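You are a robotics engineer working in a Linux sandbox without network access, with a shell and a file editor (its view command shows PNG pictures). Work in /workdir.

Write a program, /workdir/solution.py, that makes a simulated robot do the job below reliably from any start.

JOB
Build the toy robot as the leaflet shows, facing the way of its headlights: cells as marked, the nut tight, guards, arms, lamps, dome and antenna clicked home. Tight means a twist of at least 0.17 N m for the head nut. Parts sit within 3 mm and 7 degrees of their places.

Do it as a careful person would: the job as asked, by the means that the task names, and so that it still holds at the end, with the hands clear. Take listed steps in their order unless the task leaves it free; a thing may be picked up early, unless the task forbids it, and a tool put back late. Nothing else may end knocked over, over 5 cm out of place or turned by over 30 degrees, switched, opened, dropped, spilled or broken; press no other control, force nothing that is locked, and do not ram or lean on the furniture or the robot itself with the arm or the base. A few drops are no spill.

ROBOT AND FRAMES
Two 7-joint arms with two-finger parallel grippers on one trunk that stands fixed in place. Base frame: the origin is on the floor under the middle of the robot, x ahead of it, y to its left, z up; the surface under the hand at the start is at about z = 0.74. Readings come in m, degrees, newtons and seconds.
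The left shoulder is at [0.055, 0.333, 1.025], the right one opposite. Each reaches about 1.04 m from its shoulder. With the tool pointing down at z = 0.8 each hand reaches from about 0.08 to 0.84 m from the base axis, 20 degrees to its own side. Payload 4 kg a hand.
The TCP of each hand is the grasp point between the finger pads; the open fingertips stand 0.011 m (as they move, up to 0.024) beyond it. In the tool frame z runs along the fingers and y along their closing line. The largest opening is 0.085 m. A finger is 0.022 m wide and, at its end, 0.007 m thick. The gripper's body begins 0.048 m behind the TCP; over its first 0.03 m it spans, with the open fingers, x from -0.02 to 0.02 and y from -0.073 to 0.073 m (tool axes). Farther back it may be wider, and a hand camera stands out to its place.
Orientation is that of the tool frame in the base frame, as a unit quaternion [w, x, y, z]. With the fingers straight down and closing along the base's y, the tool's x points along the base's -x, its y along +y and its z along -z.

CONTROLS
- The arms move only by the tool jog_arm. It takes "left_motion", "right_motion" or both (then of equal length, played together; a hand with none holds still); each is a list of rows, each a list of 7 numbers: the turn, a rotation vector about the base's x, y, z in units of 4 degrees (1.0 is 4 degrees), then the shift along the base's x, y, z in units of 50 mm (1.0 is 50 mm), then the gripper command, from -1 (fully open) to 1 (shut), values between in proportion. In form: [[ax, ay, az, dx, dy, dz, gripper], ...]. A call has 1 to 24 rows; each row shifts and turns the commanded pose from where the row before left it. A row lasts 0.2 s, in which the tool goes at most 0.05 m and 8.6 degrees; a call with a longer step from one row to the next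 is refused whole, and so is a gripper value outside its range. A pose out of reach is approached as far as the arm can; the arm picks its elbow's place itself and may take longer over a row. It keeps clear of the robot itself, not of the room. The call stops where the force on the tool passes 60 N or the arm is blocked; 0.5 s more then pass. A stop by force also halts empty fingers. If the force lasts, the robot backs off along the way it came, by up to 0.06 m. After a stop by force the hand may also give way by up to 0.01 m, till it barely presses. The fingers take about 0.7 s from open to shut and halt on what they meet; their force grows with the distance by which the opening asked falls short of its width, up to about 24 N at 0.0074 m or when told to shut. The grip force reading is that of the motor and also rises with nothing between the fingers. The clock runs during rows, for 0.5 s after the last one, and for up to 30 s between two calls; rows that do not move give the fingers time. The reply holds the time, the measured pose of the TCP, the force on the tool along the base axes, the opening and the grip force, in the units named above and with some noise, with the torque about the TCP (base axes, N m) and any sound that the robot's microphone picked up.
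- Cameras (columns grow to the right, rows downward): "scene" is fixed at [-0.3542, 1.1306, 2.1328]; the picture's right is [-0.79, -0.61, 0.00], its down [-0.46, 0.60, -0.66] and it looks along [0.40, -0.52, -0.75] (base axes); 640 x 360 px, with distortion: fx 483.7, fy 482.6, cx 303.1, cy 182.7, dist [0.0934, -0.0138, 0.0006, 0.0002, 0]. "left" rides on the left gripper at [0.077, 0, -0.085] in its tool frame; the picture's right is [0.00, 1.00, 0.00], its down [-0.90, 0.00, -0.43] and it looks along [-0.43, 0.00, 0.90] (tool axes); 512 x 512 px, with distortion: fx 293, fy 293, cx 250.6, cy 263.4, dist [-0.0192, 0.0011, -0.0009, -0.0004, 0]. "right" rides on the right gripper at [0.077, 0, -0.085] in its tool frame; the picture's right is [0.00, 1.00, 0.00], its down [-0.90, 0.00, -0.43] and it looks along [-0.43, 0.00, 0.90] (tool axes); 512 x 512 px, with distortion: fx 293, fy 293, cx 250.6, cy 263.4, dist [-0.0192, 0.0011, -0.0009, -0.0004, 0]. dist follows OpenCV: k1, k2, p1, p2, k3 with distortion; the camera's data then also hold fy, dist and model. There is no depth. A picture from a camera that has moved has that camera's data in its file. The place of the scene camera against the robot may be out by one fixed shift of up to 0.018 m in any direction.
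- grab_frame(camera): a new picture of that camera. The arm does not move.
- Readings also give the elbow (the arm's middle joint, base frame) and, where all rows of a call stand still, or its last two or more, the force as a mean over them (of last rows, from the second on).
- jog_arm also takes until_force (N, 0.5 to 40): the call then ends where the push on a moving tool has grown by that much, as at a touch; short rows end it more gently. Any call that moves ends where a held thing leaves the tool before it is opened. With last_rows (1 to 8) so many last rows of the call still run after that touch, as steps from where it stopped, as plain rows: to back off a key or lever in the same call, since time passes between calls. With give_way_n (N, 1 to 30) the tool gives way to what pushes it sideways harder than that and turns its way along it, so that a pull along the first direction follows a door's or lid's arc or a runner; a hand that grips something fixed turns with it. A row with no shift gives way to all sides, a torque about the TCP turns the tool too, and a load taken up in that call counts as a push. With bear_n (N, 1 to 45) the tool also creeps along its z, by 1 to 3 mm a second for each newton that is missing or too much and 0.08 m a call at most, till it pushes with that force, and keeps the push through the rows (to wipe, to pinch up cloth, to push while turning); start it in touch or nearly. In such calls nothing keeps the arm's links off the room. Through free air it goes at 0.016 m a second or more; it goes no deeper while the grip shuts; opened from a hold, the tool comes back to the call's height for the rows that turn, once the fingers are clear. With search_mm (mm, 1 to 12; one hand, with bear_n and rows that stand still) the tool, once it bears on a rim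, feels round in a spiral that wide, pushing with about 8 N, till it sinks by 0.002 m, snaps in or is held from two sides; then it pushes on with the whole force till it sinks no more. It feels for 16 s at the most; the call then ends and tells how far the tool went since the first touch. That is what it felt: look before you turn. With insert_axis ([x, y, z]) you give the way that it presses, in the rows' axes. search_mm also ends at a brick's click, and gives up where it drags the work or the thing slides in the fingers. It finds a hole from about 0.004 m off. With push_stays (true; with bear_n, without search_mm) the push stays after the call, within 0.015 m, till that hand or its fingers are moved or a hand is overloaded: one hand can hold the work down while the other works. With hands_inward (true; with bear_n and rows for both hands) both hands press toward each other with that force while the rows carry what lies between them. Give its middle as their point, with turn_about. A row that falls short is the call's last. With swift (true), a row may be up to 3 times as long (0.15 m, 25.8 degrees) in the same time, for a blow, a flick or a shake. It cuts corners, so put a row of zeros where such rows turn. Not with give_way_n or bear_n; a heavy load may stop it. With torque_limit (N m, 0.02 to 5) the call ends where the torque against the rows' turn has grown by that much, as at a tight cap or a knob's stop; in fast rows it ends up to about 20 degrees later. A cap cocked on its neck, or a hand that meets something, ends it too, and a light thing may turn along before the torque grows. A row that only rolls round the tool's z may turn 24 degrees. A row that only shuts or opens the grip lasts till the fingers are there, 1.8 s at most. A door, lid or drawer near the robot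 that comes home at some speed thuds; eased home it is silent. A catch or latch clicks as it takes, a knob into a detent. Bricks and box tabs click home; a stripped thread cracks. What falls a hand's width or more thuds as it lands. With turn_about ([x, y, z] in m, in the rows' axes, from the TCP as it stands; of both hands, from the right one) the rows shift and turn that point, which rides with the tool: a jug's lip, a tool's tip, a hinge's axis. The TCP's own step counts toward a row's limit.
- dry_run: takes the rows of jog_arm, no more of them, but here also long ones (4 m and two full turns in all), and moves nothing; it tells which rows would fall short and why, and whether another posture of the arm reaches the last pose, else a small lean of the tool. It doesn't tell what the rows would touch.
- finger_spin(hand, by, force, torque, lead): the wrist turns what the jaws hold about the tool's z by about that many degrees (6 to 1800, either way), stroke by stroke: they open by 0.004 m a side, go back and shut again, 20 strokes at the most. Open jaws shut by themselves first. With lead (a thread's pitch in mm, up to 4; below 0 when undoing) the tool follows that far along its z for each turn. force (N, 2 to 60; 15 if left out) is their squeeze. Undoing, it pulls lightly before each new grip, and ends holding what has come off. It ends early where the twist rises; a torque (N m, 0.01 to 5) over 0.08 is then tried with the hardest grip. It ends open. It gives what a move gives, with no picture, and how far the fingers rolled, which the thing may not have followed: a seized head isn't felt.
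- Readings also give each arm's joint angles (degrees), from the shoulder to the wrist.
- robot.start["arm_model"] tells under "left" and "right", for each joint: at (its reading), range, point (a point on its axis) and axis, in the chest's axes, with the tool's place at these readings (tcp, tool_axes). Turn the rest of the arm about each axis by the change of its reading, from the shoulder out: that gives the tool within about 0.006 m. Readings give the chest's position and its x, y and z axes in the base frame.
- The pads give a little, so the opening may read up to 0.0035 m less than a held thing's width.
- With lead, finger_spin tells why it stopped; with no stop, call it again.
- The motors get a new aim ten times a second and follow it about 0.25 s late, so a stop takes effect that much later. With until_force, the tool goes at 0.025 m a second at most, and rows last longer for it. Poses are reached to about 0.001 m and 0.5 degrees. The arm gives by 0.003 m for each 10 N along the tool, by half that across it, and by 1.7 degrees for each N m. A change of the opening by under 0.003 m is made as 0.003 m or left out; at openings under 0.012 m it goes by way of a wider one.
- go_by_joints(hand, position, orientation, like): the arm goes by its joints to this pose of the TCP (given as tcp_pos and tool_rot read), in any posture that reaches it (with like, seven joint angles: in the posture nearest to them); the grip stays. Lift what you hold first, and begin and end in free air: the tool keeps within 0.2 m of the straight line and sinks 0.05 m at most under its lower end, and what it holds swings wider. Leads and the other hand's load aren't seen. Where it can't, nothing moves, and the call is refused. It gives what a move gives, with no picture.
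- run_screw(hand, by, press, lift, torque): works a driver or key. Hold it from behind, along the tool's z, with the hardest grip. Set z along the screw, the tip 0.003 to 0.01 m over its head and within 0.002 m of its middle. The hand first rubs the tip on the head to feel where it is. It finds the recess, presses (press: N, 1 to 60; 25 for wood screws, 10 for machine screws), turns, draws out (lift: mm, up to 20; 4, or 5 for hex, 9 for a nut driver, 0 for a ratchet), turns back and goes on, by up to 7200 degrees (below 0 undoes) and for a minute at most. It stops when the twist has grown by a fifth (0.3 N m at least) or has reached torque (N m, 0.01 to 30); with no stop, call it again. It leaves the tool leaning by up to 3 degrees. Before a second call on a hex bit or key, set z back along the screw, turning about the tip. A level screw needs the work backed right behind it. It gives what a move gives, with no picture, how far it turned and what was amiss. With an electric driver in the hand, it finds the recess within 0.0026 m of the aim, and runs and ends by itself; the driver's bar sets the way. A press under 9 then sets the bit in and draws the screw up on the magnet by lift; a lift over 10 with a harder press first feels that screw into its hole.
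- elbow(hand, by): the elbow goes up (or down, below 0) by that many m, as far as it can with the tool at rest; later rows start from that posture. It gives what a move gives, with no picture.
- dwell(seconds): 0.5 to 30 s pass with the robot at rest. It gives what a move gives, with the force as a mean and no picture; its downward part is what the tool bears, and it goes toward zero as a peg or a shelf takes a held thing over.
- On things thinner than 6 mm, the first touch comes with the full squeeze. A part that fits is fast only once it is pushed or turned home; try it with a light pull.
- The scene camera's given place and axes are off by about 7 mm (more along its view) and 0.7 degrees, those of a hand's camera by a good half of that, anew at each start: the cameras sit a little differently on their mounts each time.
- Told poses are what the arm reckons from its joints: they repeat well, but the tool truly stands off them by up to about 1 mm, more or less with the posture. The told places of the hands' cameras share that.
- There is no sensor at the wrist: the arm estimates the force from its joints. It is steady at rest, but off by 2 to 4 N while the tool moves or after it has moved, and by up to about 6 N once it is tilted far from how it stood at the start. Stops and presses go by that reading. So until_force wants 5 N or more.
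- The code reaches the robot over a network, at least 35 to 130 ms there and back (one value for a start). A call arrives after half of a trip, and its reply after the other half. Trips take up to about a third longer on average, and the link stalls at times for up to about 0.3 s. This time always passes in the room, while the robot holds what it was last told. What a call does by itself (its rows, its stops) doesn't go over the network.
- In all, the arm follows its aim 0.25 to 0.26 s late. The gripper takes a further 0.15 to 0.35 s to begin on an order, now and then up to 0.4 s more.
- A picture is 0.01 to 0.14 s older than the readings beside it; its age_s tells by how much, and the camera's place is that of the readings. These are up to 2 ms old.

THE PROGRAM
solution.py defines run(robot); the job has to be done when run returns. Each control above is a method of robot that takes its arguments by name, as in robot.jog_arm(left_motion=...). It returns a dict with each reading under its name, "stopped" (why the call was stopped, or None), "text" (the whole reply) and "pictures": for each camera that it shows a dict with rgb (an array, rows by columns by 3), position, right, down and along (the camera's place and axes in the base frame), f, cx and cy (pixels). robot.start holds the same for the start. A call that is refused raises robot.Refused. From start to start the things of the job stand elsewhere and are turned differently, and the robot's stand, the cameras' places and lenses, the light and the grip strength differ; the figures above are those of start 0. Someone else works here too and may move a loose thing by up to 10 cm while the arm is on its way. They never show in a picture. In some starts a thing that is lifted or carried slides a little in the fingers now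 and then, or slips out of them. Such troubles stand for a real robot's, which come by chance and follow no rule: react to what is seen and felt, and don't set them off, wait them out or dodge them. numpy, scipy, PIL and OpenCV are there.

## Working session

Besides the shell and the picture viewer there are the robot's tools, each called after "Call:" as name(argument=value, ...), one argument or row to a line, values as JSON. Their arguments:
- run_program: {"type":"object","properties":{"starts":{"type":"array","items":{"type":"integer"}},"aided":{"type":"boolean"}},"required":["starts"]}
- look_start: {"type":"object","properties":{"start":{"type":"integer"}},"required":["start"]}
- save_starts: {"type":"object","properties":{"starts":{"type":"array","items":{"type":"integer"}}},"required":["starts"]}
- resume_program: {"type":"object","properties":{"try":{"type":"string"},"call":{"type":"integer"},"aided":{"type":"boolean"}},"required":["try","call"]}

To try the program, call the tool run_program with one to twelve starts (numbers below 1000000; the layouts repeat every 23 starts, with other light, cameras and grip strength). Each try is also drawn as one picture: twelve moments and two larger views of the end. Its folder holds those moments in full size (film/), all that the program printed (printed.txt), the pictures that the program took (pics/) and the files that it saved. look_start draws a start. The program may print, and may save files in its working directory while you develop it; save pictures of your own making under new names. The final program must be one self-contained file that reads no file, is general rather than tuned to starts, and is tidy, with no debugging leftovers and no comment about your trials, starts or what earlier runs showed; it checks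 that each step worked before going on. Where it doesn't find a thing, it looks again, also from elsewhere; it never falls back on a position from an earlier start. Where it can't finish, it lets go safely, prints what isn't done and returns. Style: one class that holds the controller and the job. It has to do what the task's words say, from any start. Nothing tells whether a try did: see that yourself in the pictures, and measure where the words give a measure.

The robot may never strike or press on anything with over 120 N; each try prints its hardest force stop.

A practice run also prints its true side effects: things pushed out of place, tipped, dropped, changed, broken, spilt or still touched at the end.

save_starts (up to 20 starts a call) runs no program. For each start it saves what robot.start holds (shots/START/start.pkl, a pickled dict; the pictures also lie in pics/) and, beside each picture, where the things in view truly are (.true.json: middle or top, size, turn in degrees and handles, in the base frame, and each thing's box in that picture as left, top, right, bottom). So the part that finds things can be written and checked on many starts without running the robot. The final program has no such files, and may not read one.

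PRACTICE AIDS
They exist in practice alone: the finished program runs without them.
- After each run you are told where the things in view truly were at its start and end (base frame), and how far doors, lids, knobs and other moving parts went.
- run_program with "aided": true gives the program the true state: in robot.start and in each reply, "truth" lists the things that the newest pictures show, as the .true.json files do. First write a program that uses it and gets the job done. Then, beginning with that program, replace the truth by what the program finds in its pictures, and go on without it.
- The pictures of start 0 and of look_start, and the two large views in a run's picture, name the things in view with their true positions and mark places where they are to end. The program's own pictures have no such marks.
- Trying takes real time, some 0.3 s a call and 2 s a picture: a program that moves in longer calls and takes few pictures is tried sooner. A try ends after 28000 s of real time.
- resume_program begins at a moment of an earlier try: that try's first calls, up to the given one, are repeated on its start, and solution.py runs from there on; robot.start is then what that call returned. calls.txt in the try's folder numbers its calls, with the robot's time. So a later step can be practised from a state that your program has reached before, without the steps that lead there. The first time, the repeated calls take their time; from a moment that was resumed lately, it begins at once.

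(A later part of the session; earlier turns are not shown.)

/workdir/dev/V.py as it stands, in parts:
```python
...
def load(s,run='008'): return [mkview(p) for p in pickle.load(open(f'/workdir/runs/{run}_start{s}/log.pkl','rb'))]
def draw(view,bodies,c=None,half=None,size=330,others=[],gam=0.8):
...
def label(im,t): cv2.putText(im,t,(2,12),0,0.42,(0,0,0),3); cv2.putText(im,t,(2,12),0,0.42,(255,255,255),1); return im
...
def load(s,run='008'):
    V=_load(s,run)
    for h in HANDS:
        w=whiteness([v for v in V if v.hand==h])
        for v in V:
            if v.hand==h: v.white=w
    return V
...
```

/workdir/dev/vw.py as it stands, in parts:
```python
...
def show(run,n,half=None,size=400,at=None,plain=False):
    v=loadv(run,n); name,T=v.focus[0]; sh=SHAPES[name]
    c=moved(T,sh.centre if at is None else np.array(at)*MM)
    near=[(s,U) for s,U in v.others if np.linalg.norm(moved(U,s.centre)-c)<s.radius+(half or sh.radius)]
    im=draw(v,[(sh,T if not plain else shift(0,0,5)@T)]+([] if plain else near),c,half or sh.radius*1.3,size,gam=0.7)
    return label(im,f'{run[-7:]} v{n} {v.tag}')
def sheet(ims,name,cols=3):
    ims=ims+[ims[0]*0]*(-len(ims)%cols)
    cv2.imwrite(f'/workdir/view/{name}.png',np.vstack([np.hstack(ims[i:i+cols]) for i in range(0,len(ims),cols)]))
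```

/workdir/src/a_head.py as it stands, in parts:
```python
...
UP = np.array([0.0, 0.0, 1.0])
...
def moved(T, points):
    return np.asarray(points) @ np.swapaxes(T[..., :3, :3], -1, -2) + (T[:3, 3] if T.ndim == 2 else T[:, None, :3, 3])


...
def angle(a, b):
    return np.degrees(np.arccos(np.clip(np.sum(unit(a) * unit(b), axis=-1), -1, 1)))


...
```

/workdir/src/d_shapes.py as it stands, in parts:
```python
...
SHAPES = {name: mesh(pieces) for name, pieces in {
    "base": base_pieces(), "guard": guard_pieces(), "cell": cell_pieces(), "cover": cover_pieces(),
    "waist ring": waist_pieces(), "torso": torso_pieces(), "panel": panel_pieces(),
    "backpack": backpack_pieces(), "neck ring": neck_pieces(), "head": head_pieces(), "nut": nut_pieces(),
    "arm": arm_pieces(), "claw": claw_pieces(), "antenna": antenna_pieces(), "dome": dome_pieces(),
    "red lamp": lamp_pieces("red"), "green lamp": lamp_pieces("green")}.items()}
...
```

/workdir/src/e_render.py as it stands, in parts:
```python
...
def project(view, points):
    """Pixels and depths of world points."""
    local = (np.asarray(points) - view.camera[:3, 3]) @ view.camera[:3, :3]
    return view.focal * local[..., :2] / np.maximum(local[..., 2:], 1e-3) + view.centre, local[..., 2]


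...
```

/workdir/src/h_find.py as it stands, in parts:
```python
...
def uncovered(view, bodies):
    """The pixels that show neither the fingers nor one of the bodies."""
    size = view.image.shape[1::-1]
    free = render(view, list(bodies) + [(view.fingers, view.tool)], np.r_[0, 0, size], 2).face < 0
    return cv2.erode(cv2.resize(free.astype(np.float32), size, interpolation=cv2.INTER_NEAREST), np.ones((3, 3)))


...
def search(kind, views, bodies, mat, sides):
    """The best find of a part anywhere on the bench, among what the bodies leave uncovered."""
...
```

View /workdir/runs/010_start32/film.png

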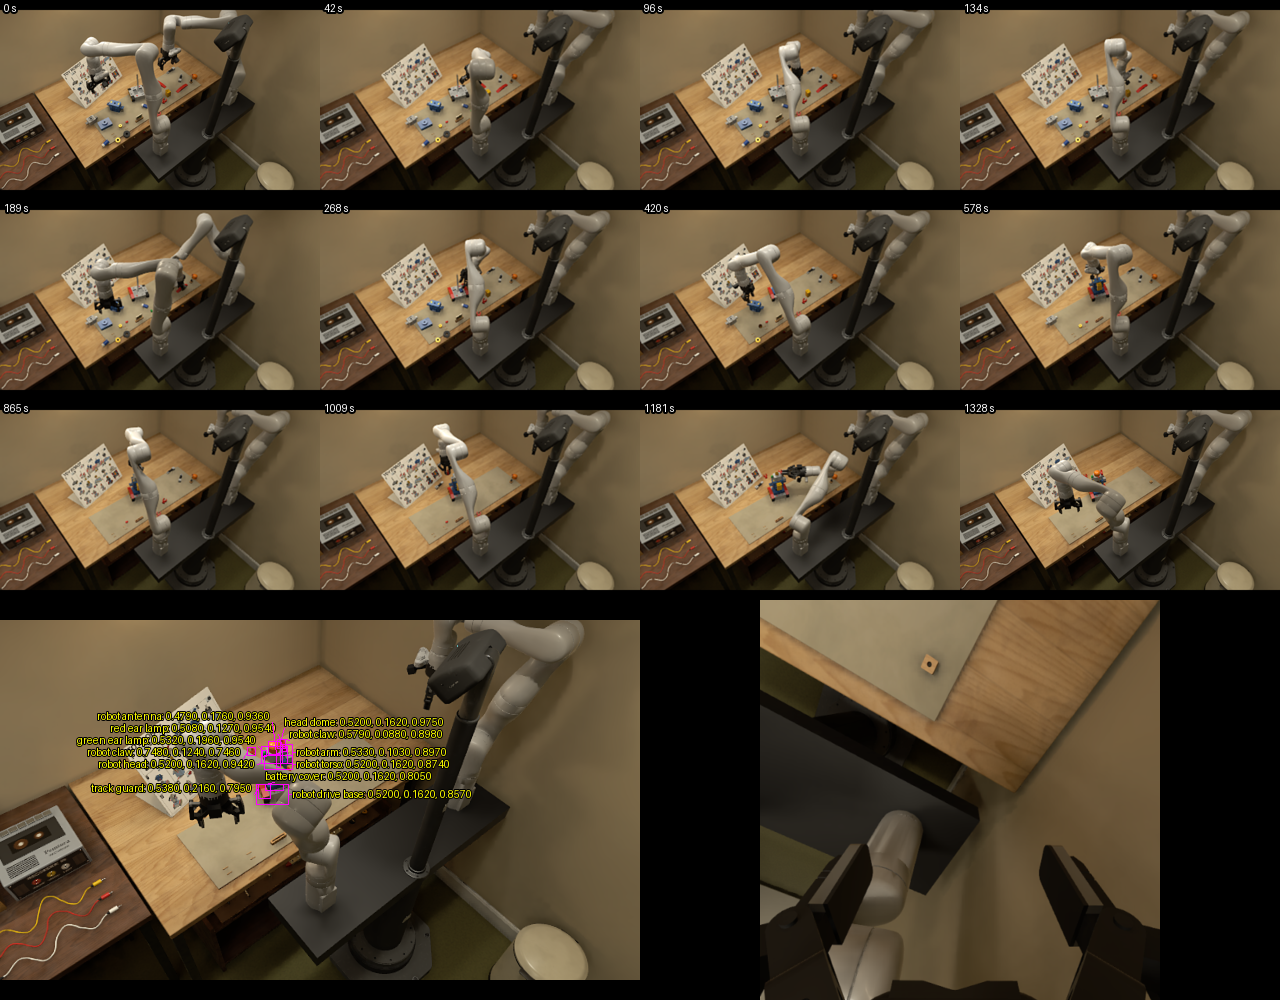

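```bash
cd /workdir; grep -l '!!' runs/0*/log.txt; grep -h -c 'taken True' runs/009*/log.txt runs/010*/log.txt; echo; awk '/^== cover/,/^== waist/' runs/010_start48/log.txt | cut -c1-220; echo; awk '/^== right cell/,/^== torso/' runs/010_start51/log.txt | cut -c1-200
```

```text
3
3
20
4
17
13
21
19

== cover  #168 t=298 cpu=25
  take cover left cost 2.5 lean 27/28 open 72 at [0.49 0.53 0.75]
    v27 inspect True [-0.6 -0.2 0.2 | -0.1 -0.0 -0.0] m=0.92
  taken True w=66.0/66.0
    v28 held [0.1 -0.1 -1.1 | 0.1 -0.1 -0.1] m=0.89 n=292
    v28 toy [-0.0 -0.3 0.2 | 0.3 0.0 0.0] m=0.73 
    v29 held [0.0 0.0 -0.0 | 0.0 0.0 0.0] m=0.91 n=291
    v29 toy [-0.1 -0.1 -0.1 | -0.1 0.0 -0.0] m=0.75 
      #192 t=336 jog_arm {'until_force': 12} row 8 (left hand): touch F=[ 2.3 -1.3  0.1] Tq=[-0.16  0.24 -0.28] z=962.4 w=65.5 | 
      #194 t=340 jog_arm {'until_force': 8} row 10 (left hand): touch F=[ 1.5 -1.9  3.2] Tq=[-0.02  0.31 -0.36] z=951.2 w=65.5 | 
  inserted True height 138.6 F [ 1.2 -2.5  3.3]
      #196 t=342 jog_arm {}  F=[0.6 0.2 1.2] Tq=[ 0.    0.11 -0.14] z=951.7 w=72.0 | heard: thud
    v30 toy [-0.2 0.2 0.2 | 0.1 0.0 -0.0] m=0.70 
  v30 CHECK cover True [-0.2 -0.7 -0.7 | -0.1 0.0 1.9] m=0.82
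== waist ring  #199 t=346 cpu=27

== right cell  #99 t=192 cpu=23
  take cell left cost 2.0 lean 1/30 open 60 at [0.45 0.33 0.76]
    v18 inspect True [0.2 -0.9 0.2 | 0.0 -0.0 -0.4] m=0.91
  taken True w=49.8/49.5
    v19 held [-1.3 -0.2 1.4 | -0.6 -1.5 -0.3] m=0.77 n=178
    v19 toy [0.4 0.4 -0.3 | -0.3 0.0 0.1] m=0.77 
    v20 held [-0.3 0.2 0.0 | -1.1 0.5 -0.4] m=0.65 n=180
    v20 toy [-0.2 0.5 0.4 | 0.2 0.1 0.1] m=0.75 
  inserted True height 3.9 F [-1.7 -0.2  1.4]
    v21 toy [0.1 -0.1 -0.3 | 0.0 -0.1 -0.1] m=0.82 
  v21 CHECK right cell True [0.6 0.3 -0.9 | -0.0 1.0 0.8] m=0.86
== left cell  #126 t=236 cpu=25
  take cell left cost 2.1 lean 16/30 open 60 at [0.53 0.36 0.76]
    v22 inspect True [-0.2 -0.2 0.2 | -0.2 0.5 -0.6] m=0.50
  taken True w=50.2/49.5
    v23 held [-3.4 -0.2 -0.1 | -1.5 -3.3 -0.2] m=0.68 n=182
    v23 toy [0.2 -0.5 0.1 | 0.4 -0.0 0.1] m=0.59 
    v24 held [-0.9 -0.1 1.2 | -0.3 -1.1 -0.6] m=0.57 n=184
    v24 toy [0.3 -0.3 -0.3 | -0.3 -0.0 -0.6] m=0.45 
      #149 t=273 jog_arm {'until_force': 8} row 3 (left hand): touch F=[-2.8 -0.2 -0.1] Tq=[ 0.11 -0.29 -0.21] z=819.1 w=50.2 | 
  inserted True height 10.8 F [-2.8 -0.1 -0.1]
    v25 toy [-0.1 -0.0 -0.1 | 0.2 -0.0 0.6] m=0.61 
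  v25 CHECK left cell False [-0.6 0.1 4.5 | -0.5 -11.6 -0.5] m=0.59
== cover  #154 t=278 cpu=27
  take cover left cost 2.5 lean 27/27 open 77 at [0.36 0.47 0.75]
    v26 inspect True [-1.2 -1.3 -0.2 | -0.4 -0.2 -0.1] m=0.91
  taken True w=66.1/66.0
    v27 held [-0.3 -0.1 -1.2 | -0.1 -0.3 0.2] m=0.86 n=296
    v27 toy [-0.7 1.0 -0.0 | -0.3 0.1 -0.2] m=0.69 
    v28 held [0.0 0.0 -0.1 | -0.0 0.0 -0.0] m=0.87 n=296
    v28 toy [-0.0 -0.3 0.2 | -0.0 -0.0 -0.0] m=0.72 
      #182 t=327 jog_arm {'until_force': 8} row 4 (left hand): touch F=[-1.5  0.1  1.9] Tq=[-0.22 -0.11  0.13] z=819.5 w=66.1 | 
  inserted True height 7.5 F [-2.8 -1.9  3. ]
    v29 toy [0.0 0.5 0.0 | -0.1 0.1 0.2] m=0.66 
  v29 CHECK cover False [1.1 1.3 7.5 | 2.6 -2.5 -0.3] m=0.78
== waist ring  #187 t=333 cpu=30
  take waist ring left cost 3.0 lean 47/45 open 56 at [0.24 0.46 0.75]
    v30 inspect True [-0.1 0.1 2.0 | -0.2 -0.9 0.0] m=0.82
  taken True w=46.0/45.5
    v31 held [-1.5 0.6 0.8 | -1.0 -2.5 0.5] m=0.89 n=214
    v31 toy [-0.0 0.1 -0.3 | 0.0 -0.0 -0.1] m=0.73 
    v32 held [-0.3 -0.4 0.4 | 0.4 -0.1 0.0] m=0.86 n=215
    v32 toy [0.1 -0.0 0.4 | 0.2 -0.0 0.0] m=0.78 
      #210 t=367 jog_arm {'until_force': 12} row 4 (left hand): touch F=[-2.  -0.4 -0.6] Tq=[-0.15 -0.25  0.3 ] z=983.2 w=44.8 | 
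      #212 t=370 jog_arm {'until_force': 8} row 4 (left hand): touch F=[-1.4 -0.4  0.2] Tq=[-0.09 -0.25  0.19] z=983.1 w=44.8 | 
  inserted True height 132.6 F [-1.5 -0.4 -0.1]
      #214 t=372 jog_arm {}  F=[-1.5  0.  -0.3] Tq=[-0.14 -0.27  0.17] z=983.2 w=51.3 | heard: thud
    v33 toy [-0.3 0.1 -0.3 | -0.1 0.0 -0.0] m=0.68 
  v33 CHECK waist ring False [0.3 0.3 7.7 | 2.4 -1.8 -0.0] m=0.88
== torso  #217 t=375 cpu=32
```

```bash
cd /workdir; grep -h 'inserted' -B3 runs/010*/log.txt | grep -v '^--' | grep -v ' toy ' | grep -v ' held ' | grep -v 'taken' | awk '{print}' | grep -c touch; python - <<'E'
import re,glob
from collections import defaultdict
R=defaultdict(list)
for f in sorted(glob.glob('/workdir/runs/010*/log.txt')):
    for blk in re.split(r'(?m)^(?===)',open(f).read()):
        m=re.match(r'== (.*?)  #',blk)
        h=re.search(r'inserted (\w+) height (\S+)',blk)
        if m and h: R[m.group(1)].append('%s(%d,%d)'%(h.group(2),blk.count('touch'),blk.count(' held ')))
for k,v in R.items(): print(k.ljust(12),*v)
E
cat dev/d1.py | head -40; ls dev/det*.pkl | wc -l
```

```text
18
left guard   1.3(0,2) 0.9(0,2) 1.0(0,2) 0.6(0,2) 1.5(1,3) 1.1(0,2)
right guard  1.3(0,2) 1.5(0,2) 1.8(0,2) 1.6(1,2) 1.0(0,2) 1.5(0,2)
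right cell   6.0(0,2) 6.1(0,2) 6.3(0,2) 3.9(0,2) 6.3(0,2) 4.9(0,2)
left cell    5.6(0,2) 6.1(0,0) 6.7(0,2) 10.8(1,2) 5.8(1,3) 5.2(0,2)
cover        -0.2(0,2) 138.6(2,2) 7.5(1,2) -0.2(0,2) -0.1(0,2)
waist ring   -0.1(0,2) -0.6(0,2) 132.6(2,2) 0.1(0,2) -0.6(0,2)
torso        0.3(0,2) 0.1(0,2) 9.2(1,2) 0.3(0,2) -0.4(0,2)
backpack     1.5(0,2) 2.5(0,2) 0.2(0,2) 0.8(1,3) 2.2(0,2)
panel        20.6(0,2) 20.5(0,2) 20.8(0,2) 21.1(0,2) 20.8(1,2)
neck ring    0.2(0,2) -1.3(0,2) 0.3(0,2) 0.3(0,2)
head         0.2(0,2) -1.1(0,2) 0.4(0,2) 0.4(0,2)
nut          7.0(1,2) 6.6(1,2) 6.4(0,2) 6.8(1,2)
left arm     -1.6(0,2) -0.1(0,2) -1.9(0,2) -0.4(0,2)
right arm    0.5(0,2) 2.1(0,2) -1.6(0,2) 0.5(0,2)
left claw    -1.9(0,2) -1.0(0,3) -1.3(0,2) -1.5(0,2)
right claw   -0.7(0,4) 0.4(1,3) -0.6(0,2)
green lamp   2.4(0,2) 1.8(1,2)
red lamp     2.2(0,2) 2.2(0,2)
dome         2.6(0,2) 3.8(0,2)
antenna      -0.0(2,4) 12.2(10,11)
from c1 import *
def homes(mat):
    return {'panel':mat@shift(*np.r_[PANEL_SLOT,0]*MM)@turn(2,180),'antenna':mat@shift(*np.r_[ANTENNA_BLOCK,0]*MM)}
def detect(s,run='008',verbose=True):
    V=load(s,run); t=time.time()
    for v in V: v.tones=colour_index(v,v.image).astype(np.int32)
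    calibrate(V,[],(28,20,12,6,3))
    mat=find_mat(V); t1=time.time()-t
    lf=find_leaflet(V,mat.T); t2=time.time()-t
    B=[(LEAFLET,lf.T),(STANDS,mat.T)]; out=[]
    for name,k in [(n,k) for n,k in KINDS.items() for _ in range(k.count)]:
        t3=time.time()
        if name in homes(mat.T):
            for v in V: v.free=uncovered(v,B)
            F=[judged(k,homes(mat.T)[name],certainty([.002,.002,.0005],[3,3,2]),V,B)]
        else: F=[search(k,V,B,mat.T,k.lies)]
        if name=='base':
            m=Record(shape=SHAPES[name],T=F[0].T,prior=certainty([.02,.02,.0001],[.02,.02,5]))
            M=calibrate(V,[m],(8,6,4,3,2,1.5)); F[0].T=m.T
            mat=fit(MAT, mat.T, certainty((0.01, 0.01, 1e-4), (0.02, 0.02, 2)), V, [(m.shape,m.T)], (3, 2)); B[1]=(STANDS,mat.T)
        for f in F: f.name=name; f.time=time.time()-t3; B.append((SHAPES[name],f.T)); out.append(f)
    print(s,'mat %.2f leaflet %.2f t %.1f %.1f %.1f'%(mat.match,lf.match,t1,t2,time.time()-t),' '.join('%s:%.2f'%(f.name[:4],f.merit) for f in out))
    return V,mat,lf,out,B
def sheet(V,out,B,size=150):
    ims=[]
    for f in out:
        sh=SHAPES[f.name]; c=moved(f.T,sh.middle)
        def q(v):
            uv,d=project(v,c); return d+(9 if uv.min()<20 or uv.max()>490 or uncovered(v,[])[int(uv[1]),int(uv[0])]<1 else 0)
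        v=min(V,key=q)
        ims.append(label(draw(v,[(sh,f.T)],size=size,others=[b for b in B if b[1] is not f.T],half=sh.radius*1.2+.004),'%s %.2f %.2f'%(f.name[:5],f.merit,f.match)))
    return ims
if __name__=='__main__':
    ims=[]
    for s in map(int,sys.argv[1:]):
        V,mat,lf,out,B=detect(s); ims+=sheet(V,out,B)+[draw(V[0],[(LEAFLET,lf.T)],size=150)]
        pickle.dump((mat,lf,out,[(v.camera,v.tool) for v in V]),open(f'det{s}.pkl','wb'))
    montage(ims,11,'../view/d%s.png'%sys.argv[1])
12
```

```bash
cd /workdir; for s in 32 35 48 51 53 57; do awk '/^== left guard/,/^== right cell/' runs/010_start$s/log.txt | grep -E 'bear_n|CHECK|take guard' | sed 's/ Tq=\[[^]]*\]//; s/  */ /g' | cut -c1-130; done; python - <<'E'
import json,glob
import numpy as np
for d in sorted(glob.glob('/workdir/shots/*'),key=lambda d:int(d.split('/')[-1])):
    T={}
    for f in glob.glob(d+'/pics/*.true.json'):
        j=json.load(open(f))
        L=j if isinstance(j,list) else j.get('things',j)
        if d.endswith('/0') and not T: print(str(L)[:600])
        T[f]=L
E
```

```text
 take guard left cost 2.0 lean 9/9 open 34 at [ 0.5 -0.04 0.75]
 take guard left cost 2.0 lean 9/9 open 34 at [ 0.5 -0.04 0.75]
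 take guard left cost 2.0 lean 9/9 open 34 at [0.47 0.04 0.75]
 #84 t=168 jog_arm {'bear_n': 22} F=[-6.4 2.1 22.2] z=816.7 w=22.7 | heard: snap
 v16 CHECK left guard True [-0.1 -0.0 -0.2 | -0.2 0.3 -0.1] m=0.89
 take guard right cost 2.1 lean 17/18 open 34 at [ 0.36 -0.14 0.75]
 #113 t=215 jog_arm {'bear_n': 22} F=[-3.8 -4.1 21.1] z=817.0 w=23.1 | heard: snap
 v20 CHECK right guard True [-0.1 -0.0 0.2 | -0.3 0.1 -0.1] m=0.93
 take guard left cost 1.9 lean 16/9 open 34 at [0.52 0.02 0.75]
 #57 t=116 jog_arm {'bear_n': 22} F=[-2.6 5.1 21.9] z=814.7 w=22.9 | heard: snap
 v12 CHECK left guard True [-0.1 -0.1 0.1 | -0.3 -0.0 0.1] m=0.87
 take guard right cost 2.3 lean 18/18 open 34 at [ 0.31 -0.12 0.75]
 #90 t=171 jog_arm {'bear_n': 22} F=[-5.2 -6.1 22.1] z=816.4 w=23.2 | heard: snap
 v16 CHECK right guard True [0.0 -0.0 0.2 | -0.0 0.1 0.1] m=0.93
 take guard left cost 2.1 lean 17/18 open 34 at [0.42 0.08 0.75]
 #57 t=113 jog_arm {'bear_n': 22} F=[-5.9 2.5 22.3] z=818.7 w=22.8 | 
 v12 CHECK left guard True [-0.1 -0.1 1.3 | 0.2 0.3 -0.0] m=0.86
 #65 t=130 jog_arm {'bear_n': 30} F=[-9.1 1.4 29.9] z=825.8 w=0.0 | heard: snap
 v13 CHECK left guard True [0.4 -0.5 1.0 | -0.9 -0.4 -0.1] m=0.74
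 take guard right cost 2.0 lean 9/9 open 34 at [ 0.57 -0.01 0.75]
 #96 t=179 jog_arm {'bear_n': 22} F=[-7.9 -8. 22.8] z=817.4 w=22.8 | 
 v17 CHECK right guard True [-0.1 0.1 1.9 | 0.0 -0.1 0.2] m=0.86
 #107 t=206 jog_arm {'bear_n': 30} F=[-8.9 4.9 30.3] z=826.4 w=0.0 | 
 v18 CHECK right guard False [0.0 0.0 0.0 | 0.0 0.0 0.0] m=0.00
 take guard left cost 2.1 lean 18/18 open 34 at [ 0.33 -0.08 0.75]
 #54 t=110 jog_arm {'bear_n': 22} F=[-4.4 4. 21.4] z=816.7 w=22.8 | heard: snap
 v12 CHECK left guard True [0.3 0.1 -0.5 | 0.3 -0.4 -0.3] m=0.87
 take guard right cost 2.4 lean 7/9 open 34 at [ 0.38 -0.35 0.75]
 #86 t=163 jog_arm {'bear_n': 22} F=[-2.7 -4.9 21.6] z=819.1 w=22.8 | 
 v16 CHECK right guard True [-0.0 0.1 1.3 | -0.0 0.0 0.3] m=0.90
 #95 t=187 jog_arm {'bear_n': 30} F=[-7.5 4.1 29.5] z=824.9 w=0.0 | heard: snap
 v17 CHECK right guard False [0.0 0.0 0.0 | 0.0 0.0 0.0] m=0.00
 take guard right cost 2.7 lean 9/9 open 34 at [ 0.4 -0.35 0.74]
 #68 t=125 jog_arm {'bear_n': 22} F=[-7.1 -7.8 22.4] z=818.8 w=23.0 | heard: snap
 v13 CHECK left guard True [-0.1 -0.0 0.3 | 0.0 0.0 -0.0] m=0.87
 take guard right cost 5.2 lean 0/0 open 34 at [ 0.69 -0.01 0.74]
 take guard right cost 5.0 lean 0/0 open 34 at [ 0.69 -0.01 0.74]
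 take guard left cost 5.6 lean 9/9 open 28 at [ 0.68 -0.01 0.74]
 #122 t=227 jog_arm {'bear_n': 22} F=[-6.3 2.3 21.8] z=823.4 w=22.7 | 
 v21 CHECK right guard True [-0.0 -0.1 1.4 | -0.1 0.3 0.5] m=0.87
 #130 t=245 jog_arm {'bear_n': 30} F=[-8.4 4.3 30.1] z=826.2 w=0.0 | heard: snap
 v22 CHECK right guard True [-0.1 0.3 -0.3 | 0.5 0.1 0.3] m=0.85
 take guard left cost 2.0 lean 8/9 open 34 at [0.35 0. 0.75]
 #58 t=112 jog_arm {'bear_n': 22} F=[-5.8 2.2 22.8] z=817.2 w=23.1 | heard: snap
 v12 CHECK left guard True [-0.0 -0.1 0.2 | -0.3 0.2 -0.0] m=0.86
 take guard right cost 2.4 lean 19/18 open 34 at [ 0.29 -0.17 0.75]
 #89 t=158 jog_arm {'bear_n': 22} F=[-5.9 -5.3 21.5] z=816.0 w=22.9 | heard: snap
 v16 CHECK right guard True [-0.2 -0.0 0.5 | 0.1 0.1 -0.1] m=0.96
[{'name': 'robot drive base', 'centre': [0.458, 0.123, 0.857], 'size': [0.136, 0.128, 0.218], 'yaw': -3.0, 'tilt': 0, 'foot_top_z': [0.748, 0.966], 'box': [292, 148, 310, 155]}, {'name': 'round cell', 'centre': [0.269, 0.569, 0.761], 'size': [0.05, 0.026, 0.026], 'yaw': 95.0, 'tilt': 7, 'foot_top_z': [0.746, 0.775], 'box': [249, 261, 265, 278]}, {'name': 'round cell', 'centre': [0.371, 0.311, 0.761], 'size': [0.05, 0.026, 0.026], 'yaw': 42.0, 'tilt': 7, 'foot_top_z': [0.746, 0.775], 'box': [276, 201, 290, 209]}, {'name': 'battery cover', 'centre': [0.379, 0.505, 0.765], 'size': [0.086, 0.066, 
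```

```bash
cd /workdir; python - <<'E'
import json,glob
import numpy as np
for d in sorted(glob.glob('/workdir/shots/*'),key=lambda d:int(d.split('/')[-1])):
    T={}
    for f in glob.glob(d+'/pics/*.true.json'):
        for t in json.load(open(f)): T[(t['name'],tuple(t['centre']))]=t
    g=lambda n:[ (t['centre'],t['yaw'],t['tilt']) for k,t in T.items() if n in k[0]]
    print(d.split('/')[-1],'base',g('drive base')[0][:2] if g('drive base') else None,'panel',[x[0][:2] for x in g('chest')],'tilts',[(t['name'][-8:],t['tilt']) for t in T.values() if t['tilt']>8])
E
```

```text
Traceback (most recent call last):
  File "<stdin>", line 6, in <module>
TypeError: string indices must be integers, not 'str'
```

```bash
cd /workdir/dev; cat > t1.py <<'E'
from vw import *
ims=[]
for run in ['010_start53','010_start32','010_start57']:
    for f in sorted(glob.glob(f'/workdir/runs/{run}/v*_*.pkl')):
        d=pickle.load(open(f,'rb'))
        if d['tag'].startswith('backpack') and d['tag'].endswith('inspect'):
            n=int(f.split('/v')[-1][:3]); ims.append(show(run,n,size=300,plain=True))
from d1 import *
for s,nm in ((16,'guard'),(6,'backpack'),(7,'backpack')):
    mat,lf,out,cams=pickle.load(open(f'det{s}.pkl','rb')); V=load(s)
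    for v,(c,t) in zip(V,cams): v.camera,v.tool=c,t
    for f in out:
        if f.name==nm:
            c=moved(f.T,SHAPES[nm].middle)
            def q(v):
                uv,d=project(v,c); return d+(9 if uv.min()<20 or uv.max()>490 or uncovered(v,[])[int(uv[1]),int(uv[0])]<1 else 0)
            for v in sorted(V,key=q)[:2]: ims.append(label(draw(v,[(SHAPES[nm],f.T)],size=300),'%d %s %.2f up%d'%(s,nm,f.merit,angle(f.T[:3,2],UP))))
sheet(ims,'a',4)
E
./py t1.py
```

```text
Traceback (most recent call last):
  File "/workdir/dev/t1.py", line 18, in <module>
    sheet(ims,'a',4)
    ~~~~~^^^^^^^^^^^
  File "/workdir/dev/d1.py", line 27, in sheet
    sh=SHAPES[f.name]; c=moved(f.T,sh.middle)
              ^^^^^^
AttributeError: 'str' object has no attribute 'name'
```

View /workdir/view/a.png

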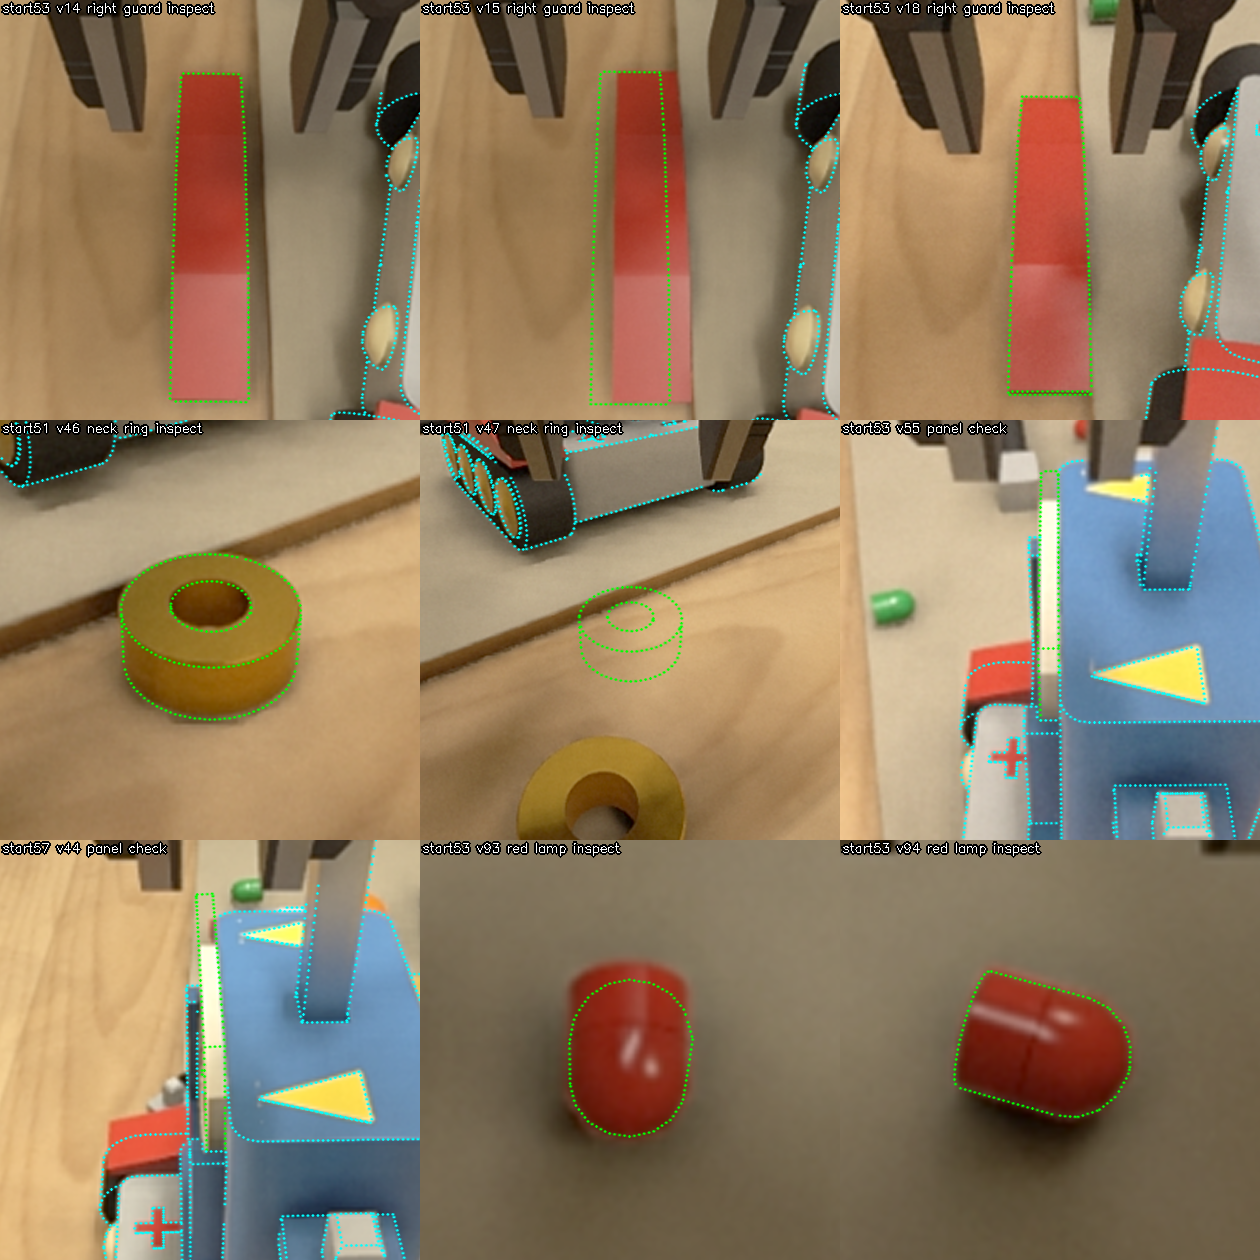

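```bash
cd /workdir; python - <<'E'
import json,glob
import numpy as np
for d in sorted(glob.glob('/workdir/shots/*'),key=lambda d:int(d.split('/')[-1])):
    T={}
    for f in glob.glob(d+'/pics/*.true.json'):
        j=json.load(open(f))
        for t in (j if isinstance(j,list) else j['things']): T[(t['name'],tuple(t['centre']))]=t
    g=lambda n:[ (t['centre'],t['yaw'],t['tilt']) for k,t in T.items() if n in k[0]]
    print(d.split('/')[-1],'base',g('drive base')[0][:2] if g('drive base') else None,'panel',[x[0][:2] for x in g('chest')],'tilts',[(t['name'][-8:],t['tilt']) for t in T.values() if t['tilt']>8])
E
cd dev; sed -i 's/^from d1 import \*/import vw; from d1 import */; s/^sheet(ims/vw.sheet(ims/' t1.py; ./py t1.py
```

```text
0 base ([0.458, 0.123, 0.857], -3.0) panel [[0.273, 0.3]] tilts [('ist ring', 12), ('bot claw', 19), ('obot arm', 14)]
1 base ([0.518, 0.04, 0.857], -90.0) panel [[0.373, 0.2]] tilts []
2 base ([0.631, 0.188, 0.857], 90.0) panel [[0.423, 0.3]] tilts [('eck ring', 21), ('bot claw', 19)]
3 base ([0.633, 0.058, 0.857], 92.0) panel [[0.423, 0.15]] tilts [('ist ring', 17), ('obot arm', 90)]
4 base ([0.492, 0.079, 0.857], 141.0) panel [[0.323, 0.25]] tilts [('und cell', 105), ('ck guard', 9)]
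5 base ([0.418, 0.04, 0.857], -90.0) panel [[0.273, 0.2]] tilts [('und cell', 15), ('bot head', 11), ('bot claw', 29), ('obot arm', 28)]
6 base ([0.418, 0.14, 0.857], -90.0) panel [[0.273, 0.3]] tilts [('backpack', 90), ('bot head', 11)]
7 base ([0.581, 0.024, 0.857], 76.0) panel [[0.423, 0.2]] tilts [('und cell', 22), ('backpack', 90)]
8 base ([0.568, 0.09, 0.857], -90.0) panel [[0.423, 0.25]] tilts [('und cell', 112), ('backpack', 20), ('bot head', 14), ('bot claw', 16)]
9 base ([0.519, 0.162, 0.857], 71.0) panel [[0.323, 0.3]] tilts [('und cell', 12), ('ist ring', 15), ('eck ring', 19), ('bot claw', 12)]
10 base ([0.463, 0.03, 0.857], -72.0) panel [[0.273, 0.2]] tilts [('und cell', 158), ('und cell', 38), ('eck ring', 19), ('bot head', 10), ('head nut', 90)]
11 base ([0.53, 0.134, 0.857], 94.0) panel [[0.324, 0.294]] tilts [('ry cover', 14), ('bot head', 13), ('bot claw', 17), ('ck guard', 14), ('head nut', 90)]
12 base ([0.416, 0.02, 0.857], -89.0) panel [[0.27, 0.178]] tilts [('bot claw', 21), ('ck guard', 16), ('ear lamp', 90)]
13 base ([0.518, 0.14, 0.857], -90.0) panel [[0.373, 0.3]] tilts [('ry cover', 10), ('backpack', 13), ('eck ring', 14), ('bot claw', 12)]
14 base ([0.458, 0.191, 0.857], 175.0) panel [[0.284, 0.309]] tilts [('und cell', 16), ('und cell', 22), ('head nut', 90)]
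15 base ([0.486, 0.023, 0.857], -86.0) panel [[0.373, 0.2]] tilts [('ck guard', 21), ('head nut', 13)]
16 base ([0.443, 0.142, 0.857], 165.0) panel [[0.276, 0.302]] tilts [('ist ring', 16), ('eck ring', 20), ('bot claw', 11), ('bot claw', 17), ('ck guard', 30), ('head nut', 90)]
17 base ([0.566, 0.045, 0.857], -130.0) panel [[0.373, 0.2]] tilts [('und cell', 12), ('bot claw', 18), ('ck guard', 29)]
18 base ([0.418, -0.01, 0.857], -90.0) panel [[0.273, 0.15]] tilts [('und cell', 112), ('ist ring', 15), ('backpack', 90), ('eck ring', 19), ('bot head', 13), ('ck guard', 22)]
19 base ([0.468, 0.14, 0.857], -90.0) panel [[0.323, 0.3]] tilts [('und cell', 22), ('ry cover', 10), ('eck ring', 25), ('bot claw', 19)]
20 base ([0.673, 0.061, 0.857], -66.0) panel [[0.473, 0.2]] tilts [('eck ring', 23)]
21 base ([0.561, -0.044, 0.857], 88.0) panel [[0.378, 0.128]] tilts [('ist ring', 12), ('eck ring', 14), ('bot claw', 16)]
22 base ([0.468, 0.1, 0.857], -90.0) panel [[0.321, 0.259]] tilts [('und cell', 160), ('ist ring', 20), ('bot claw', 18), ('obot arm', 20)]
```

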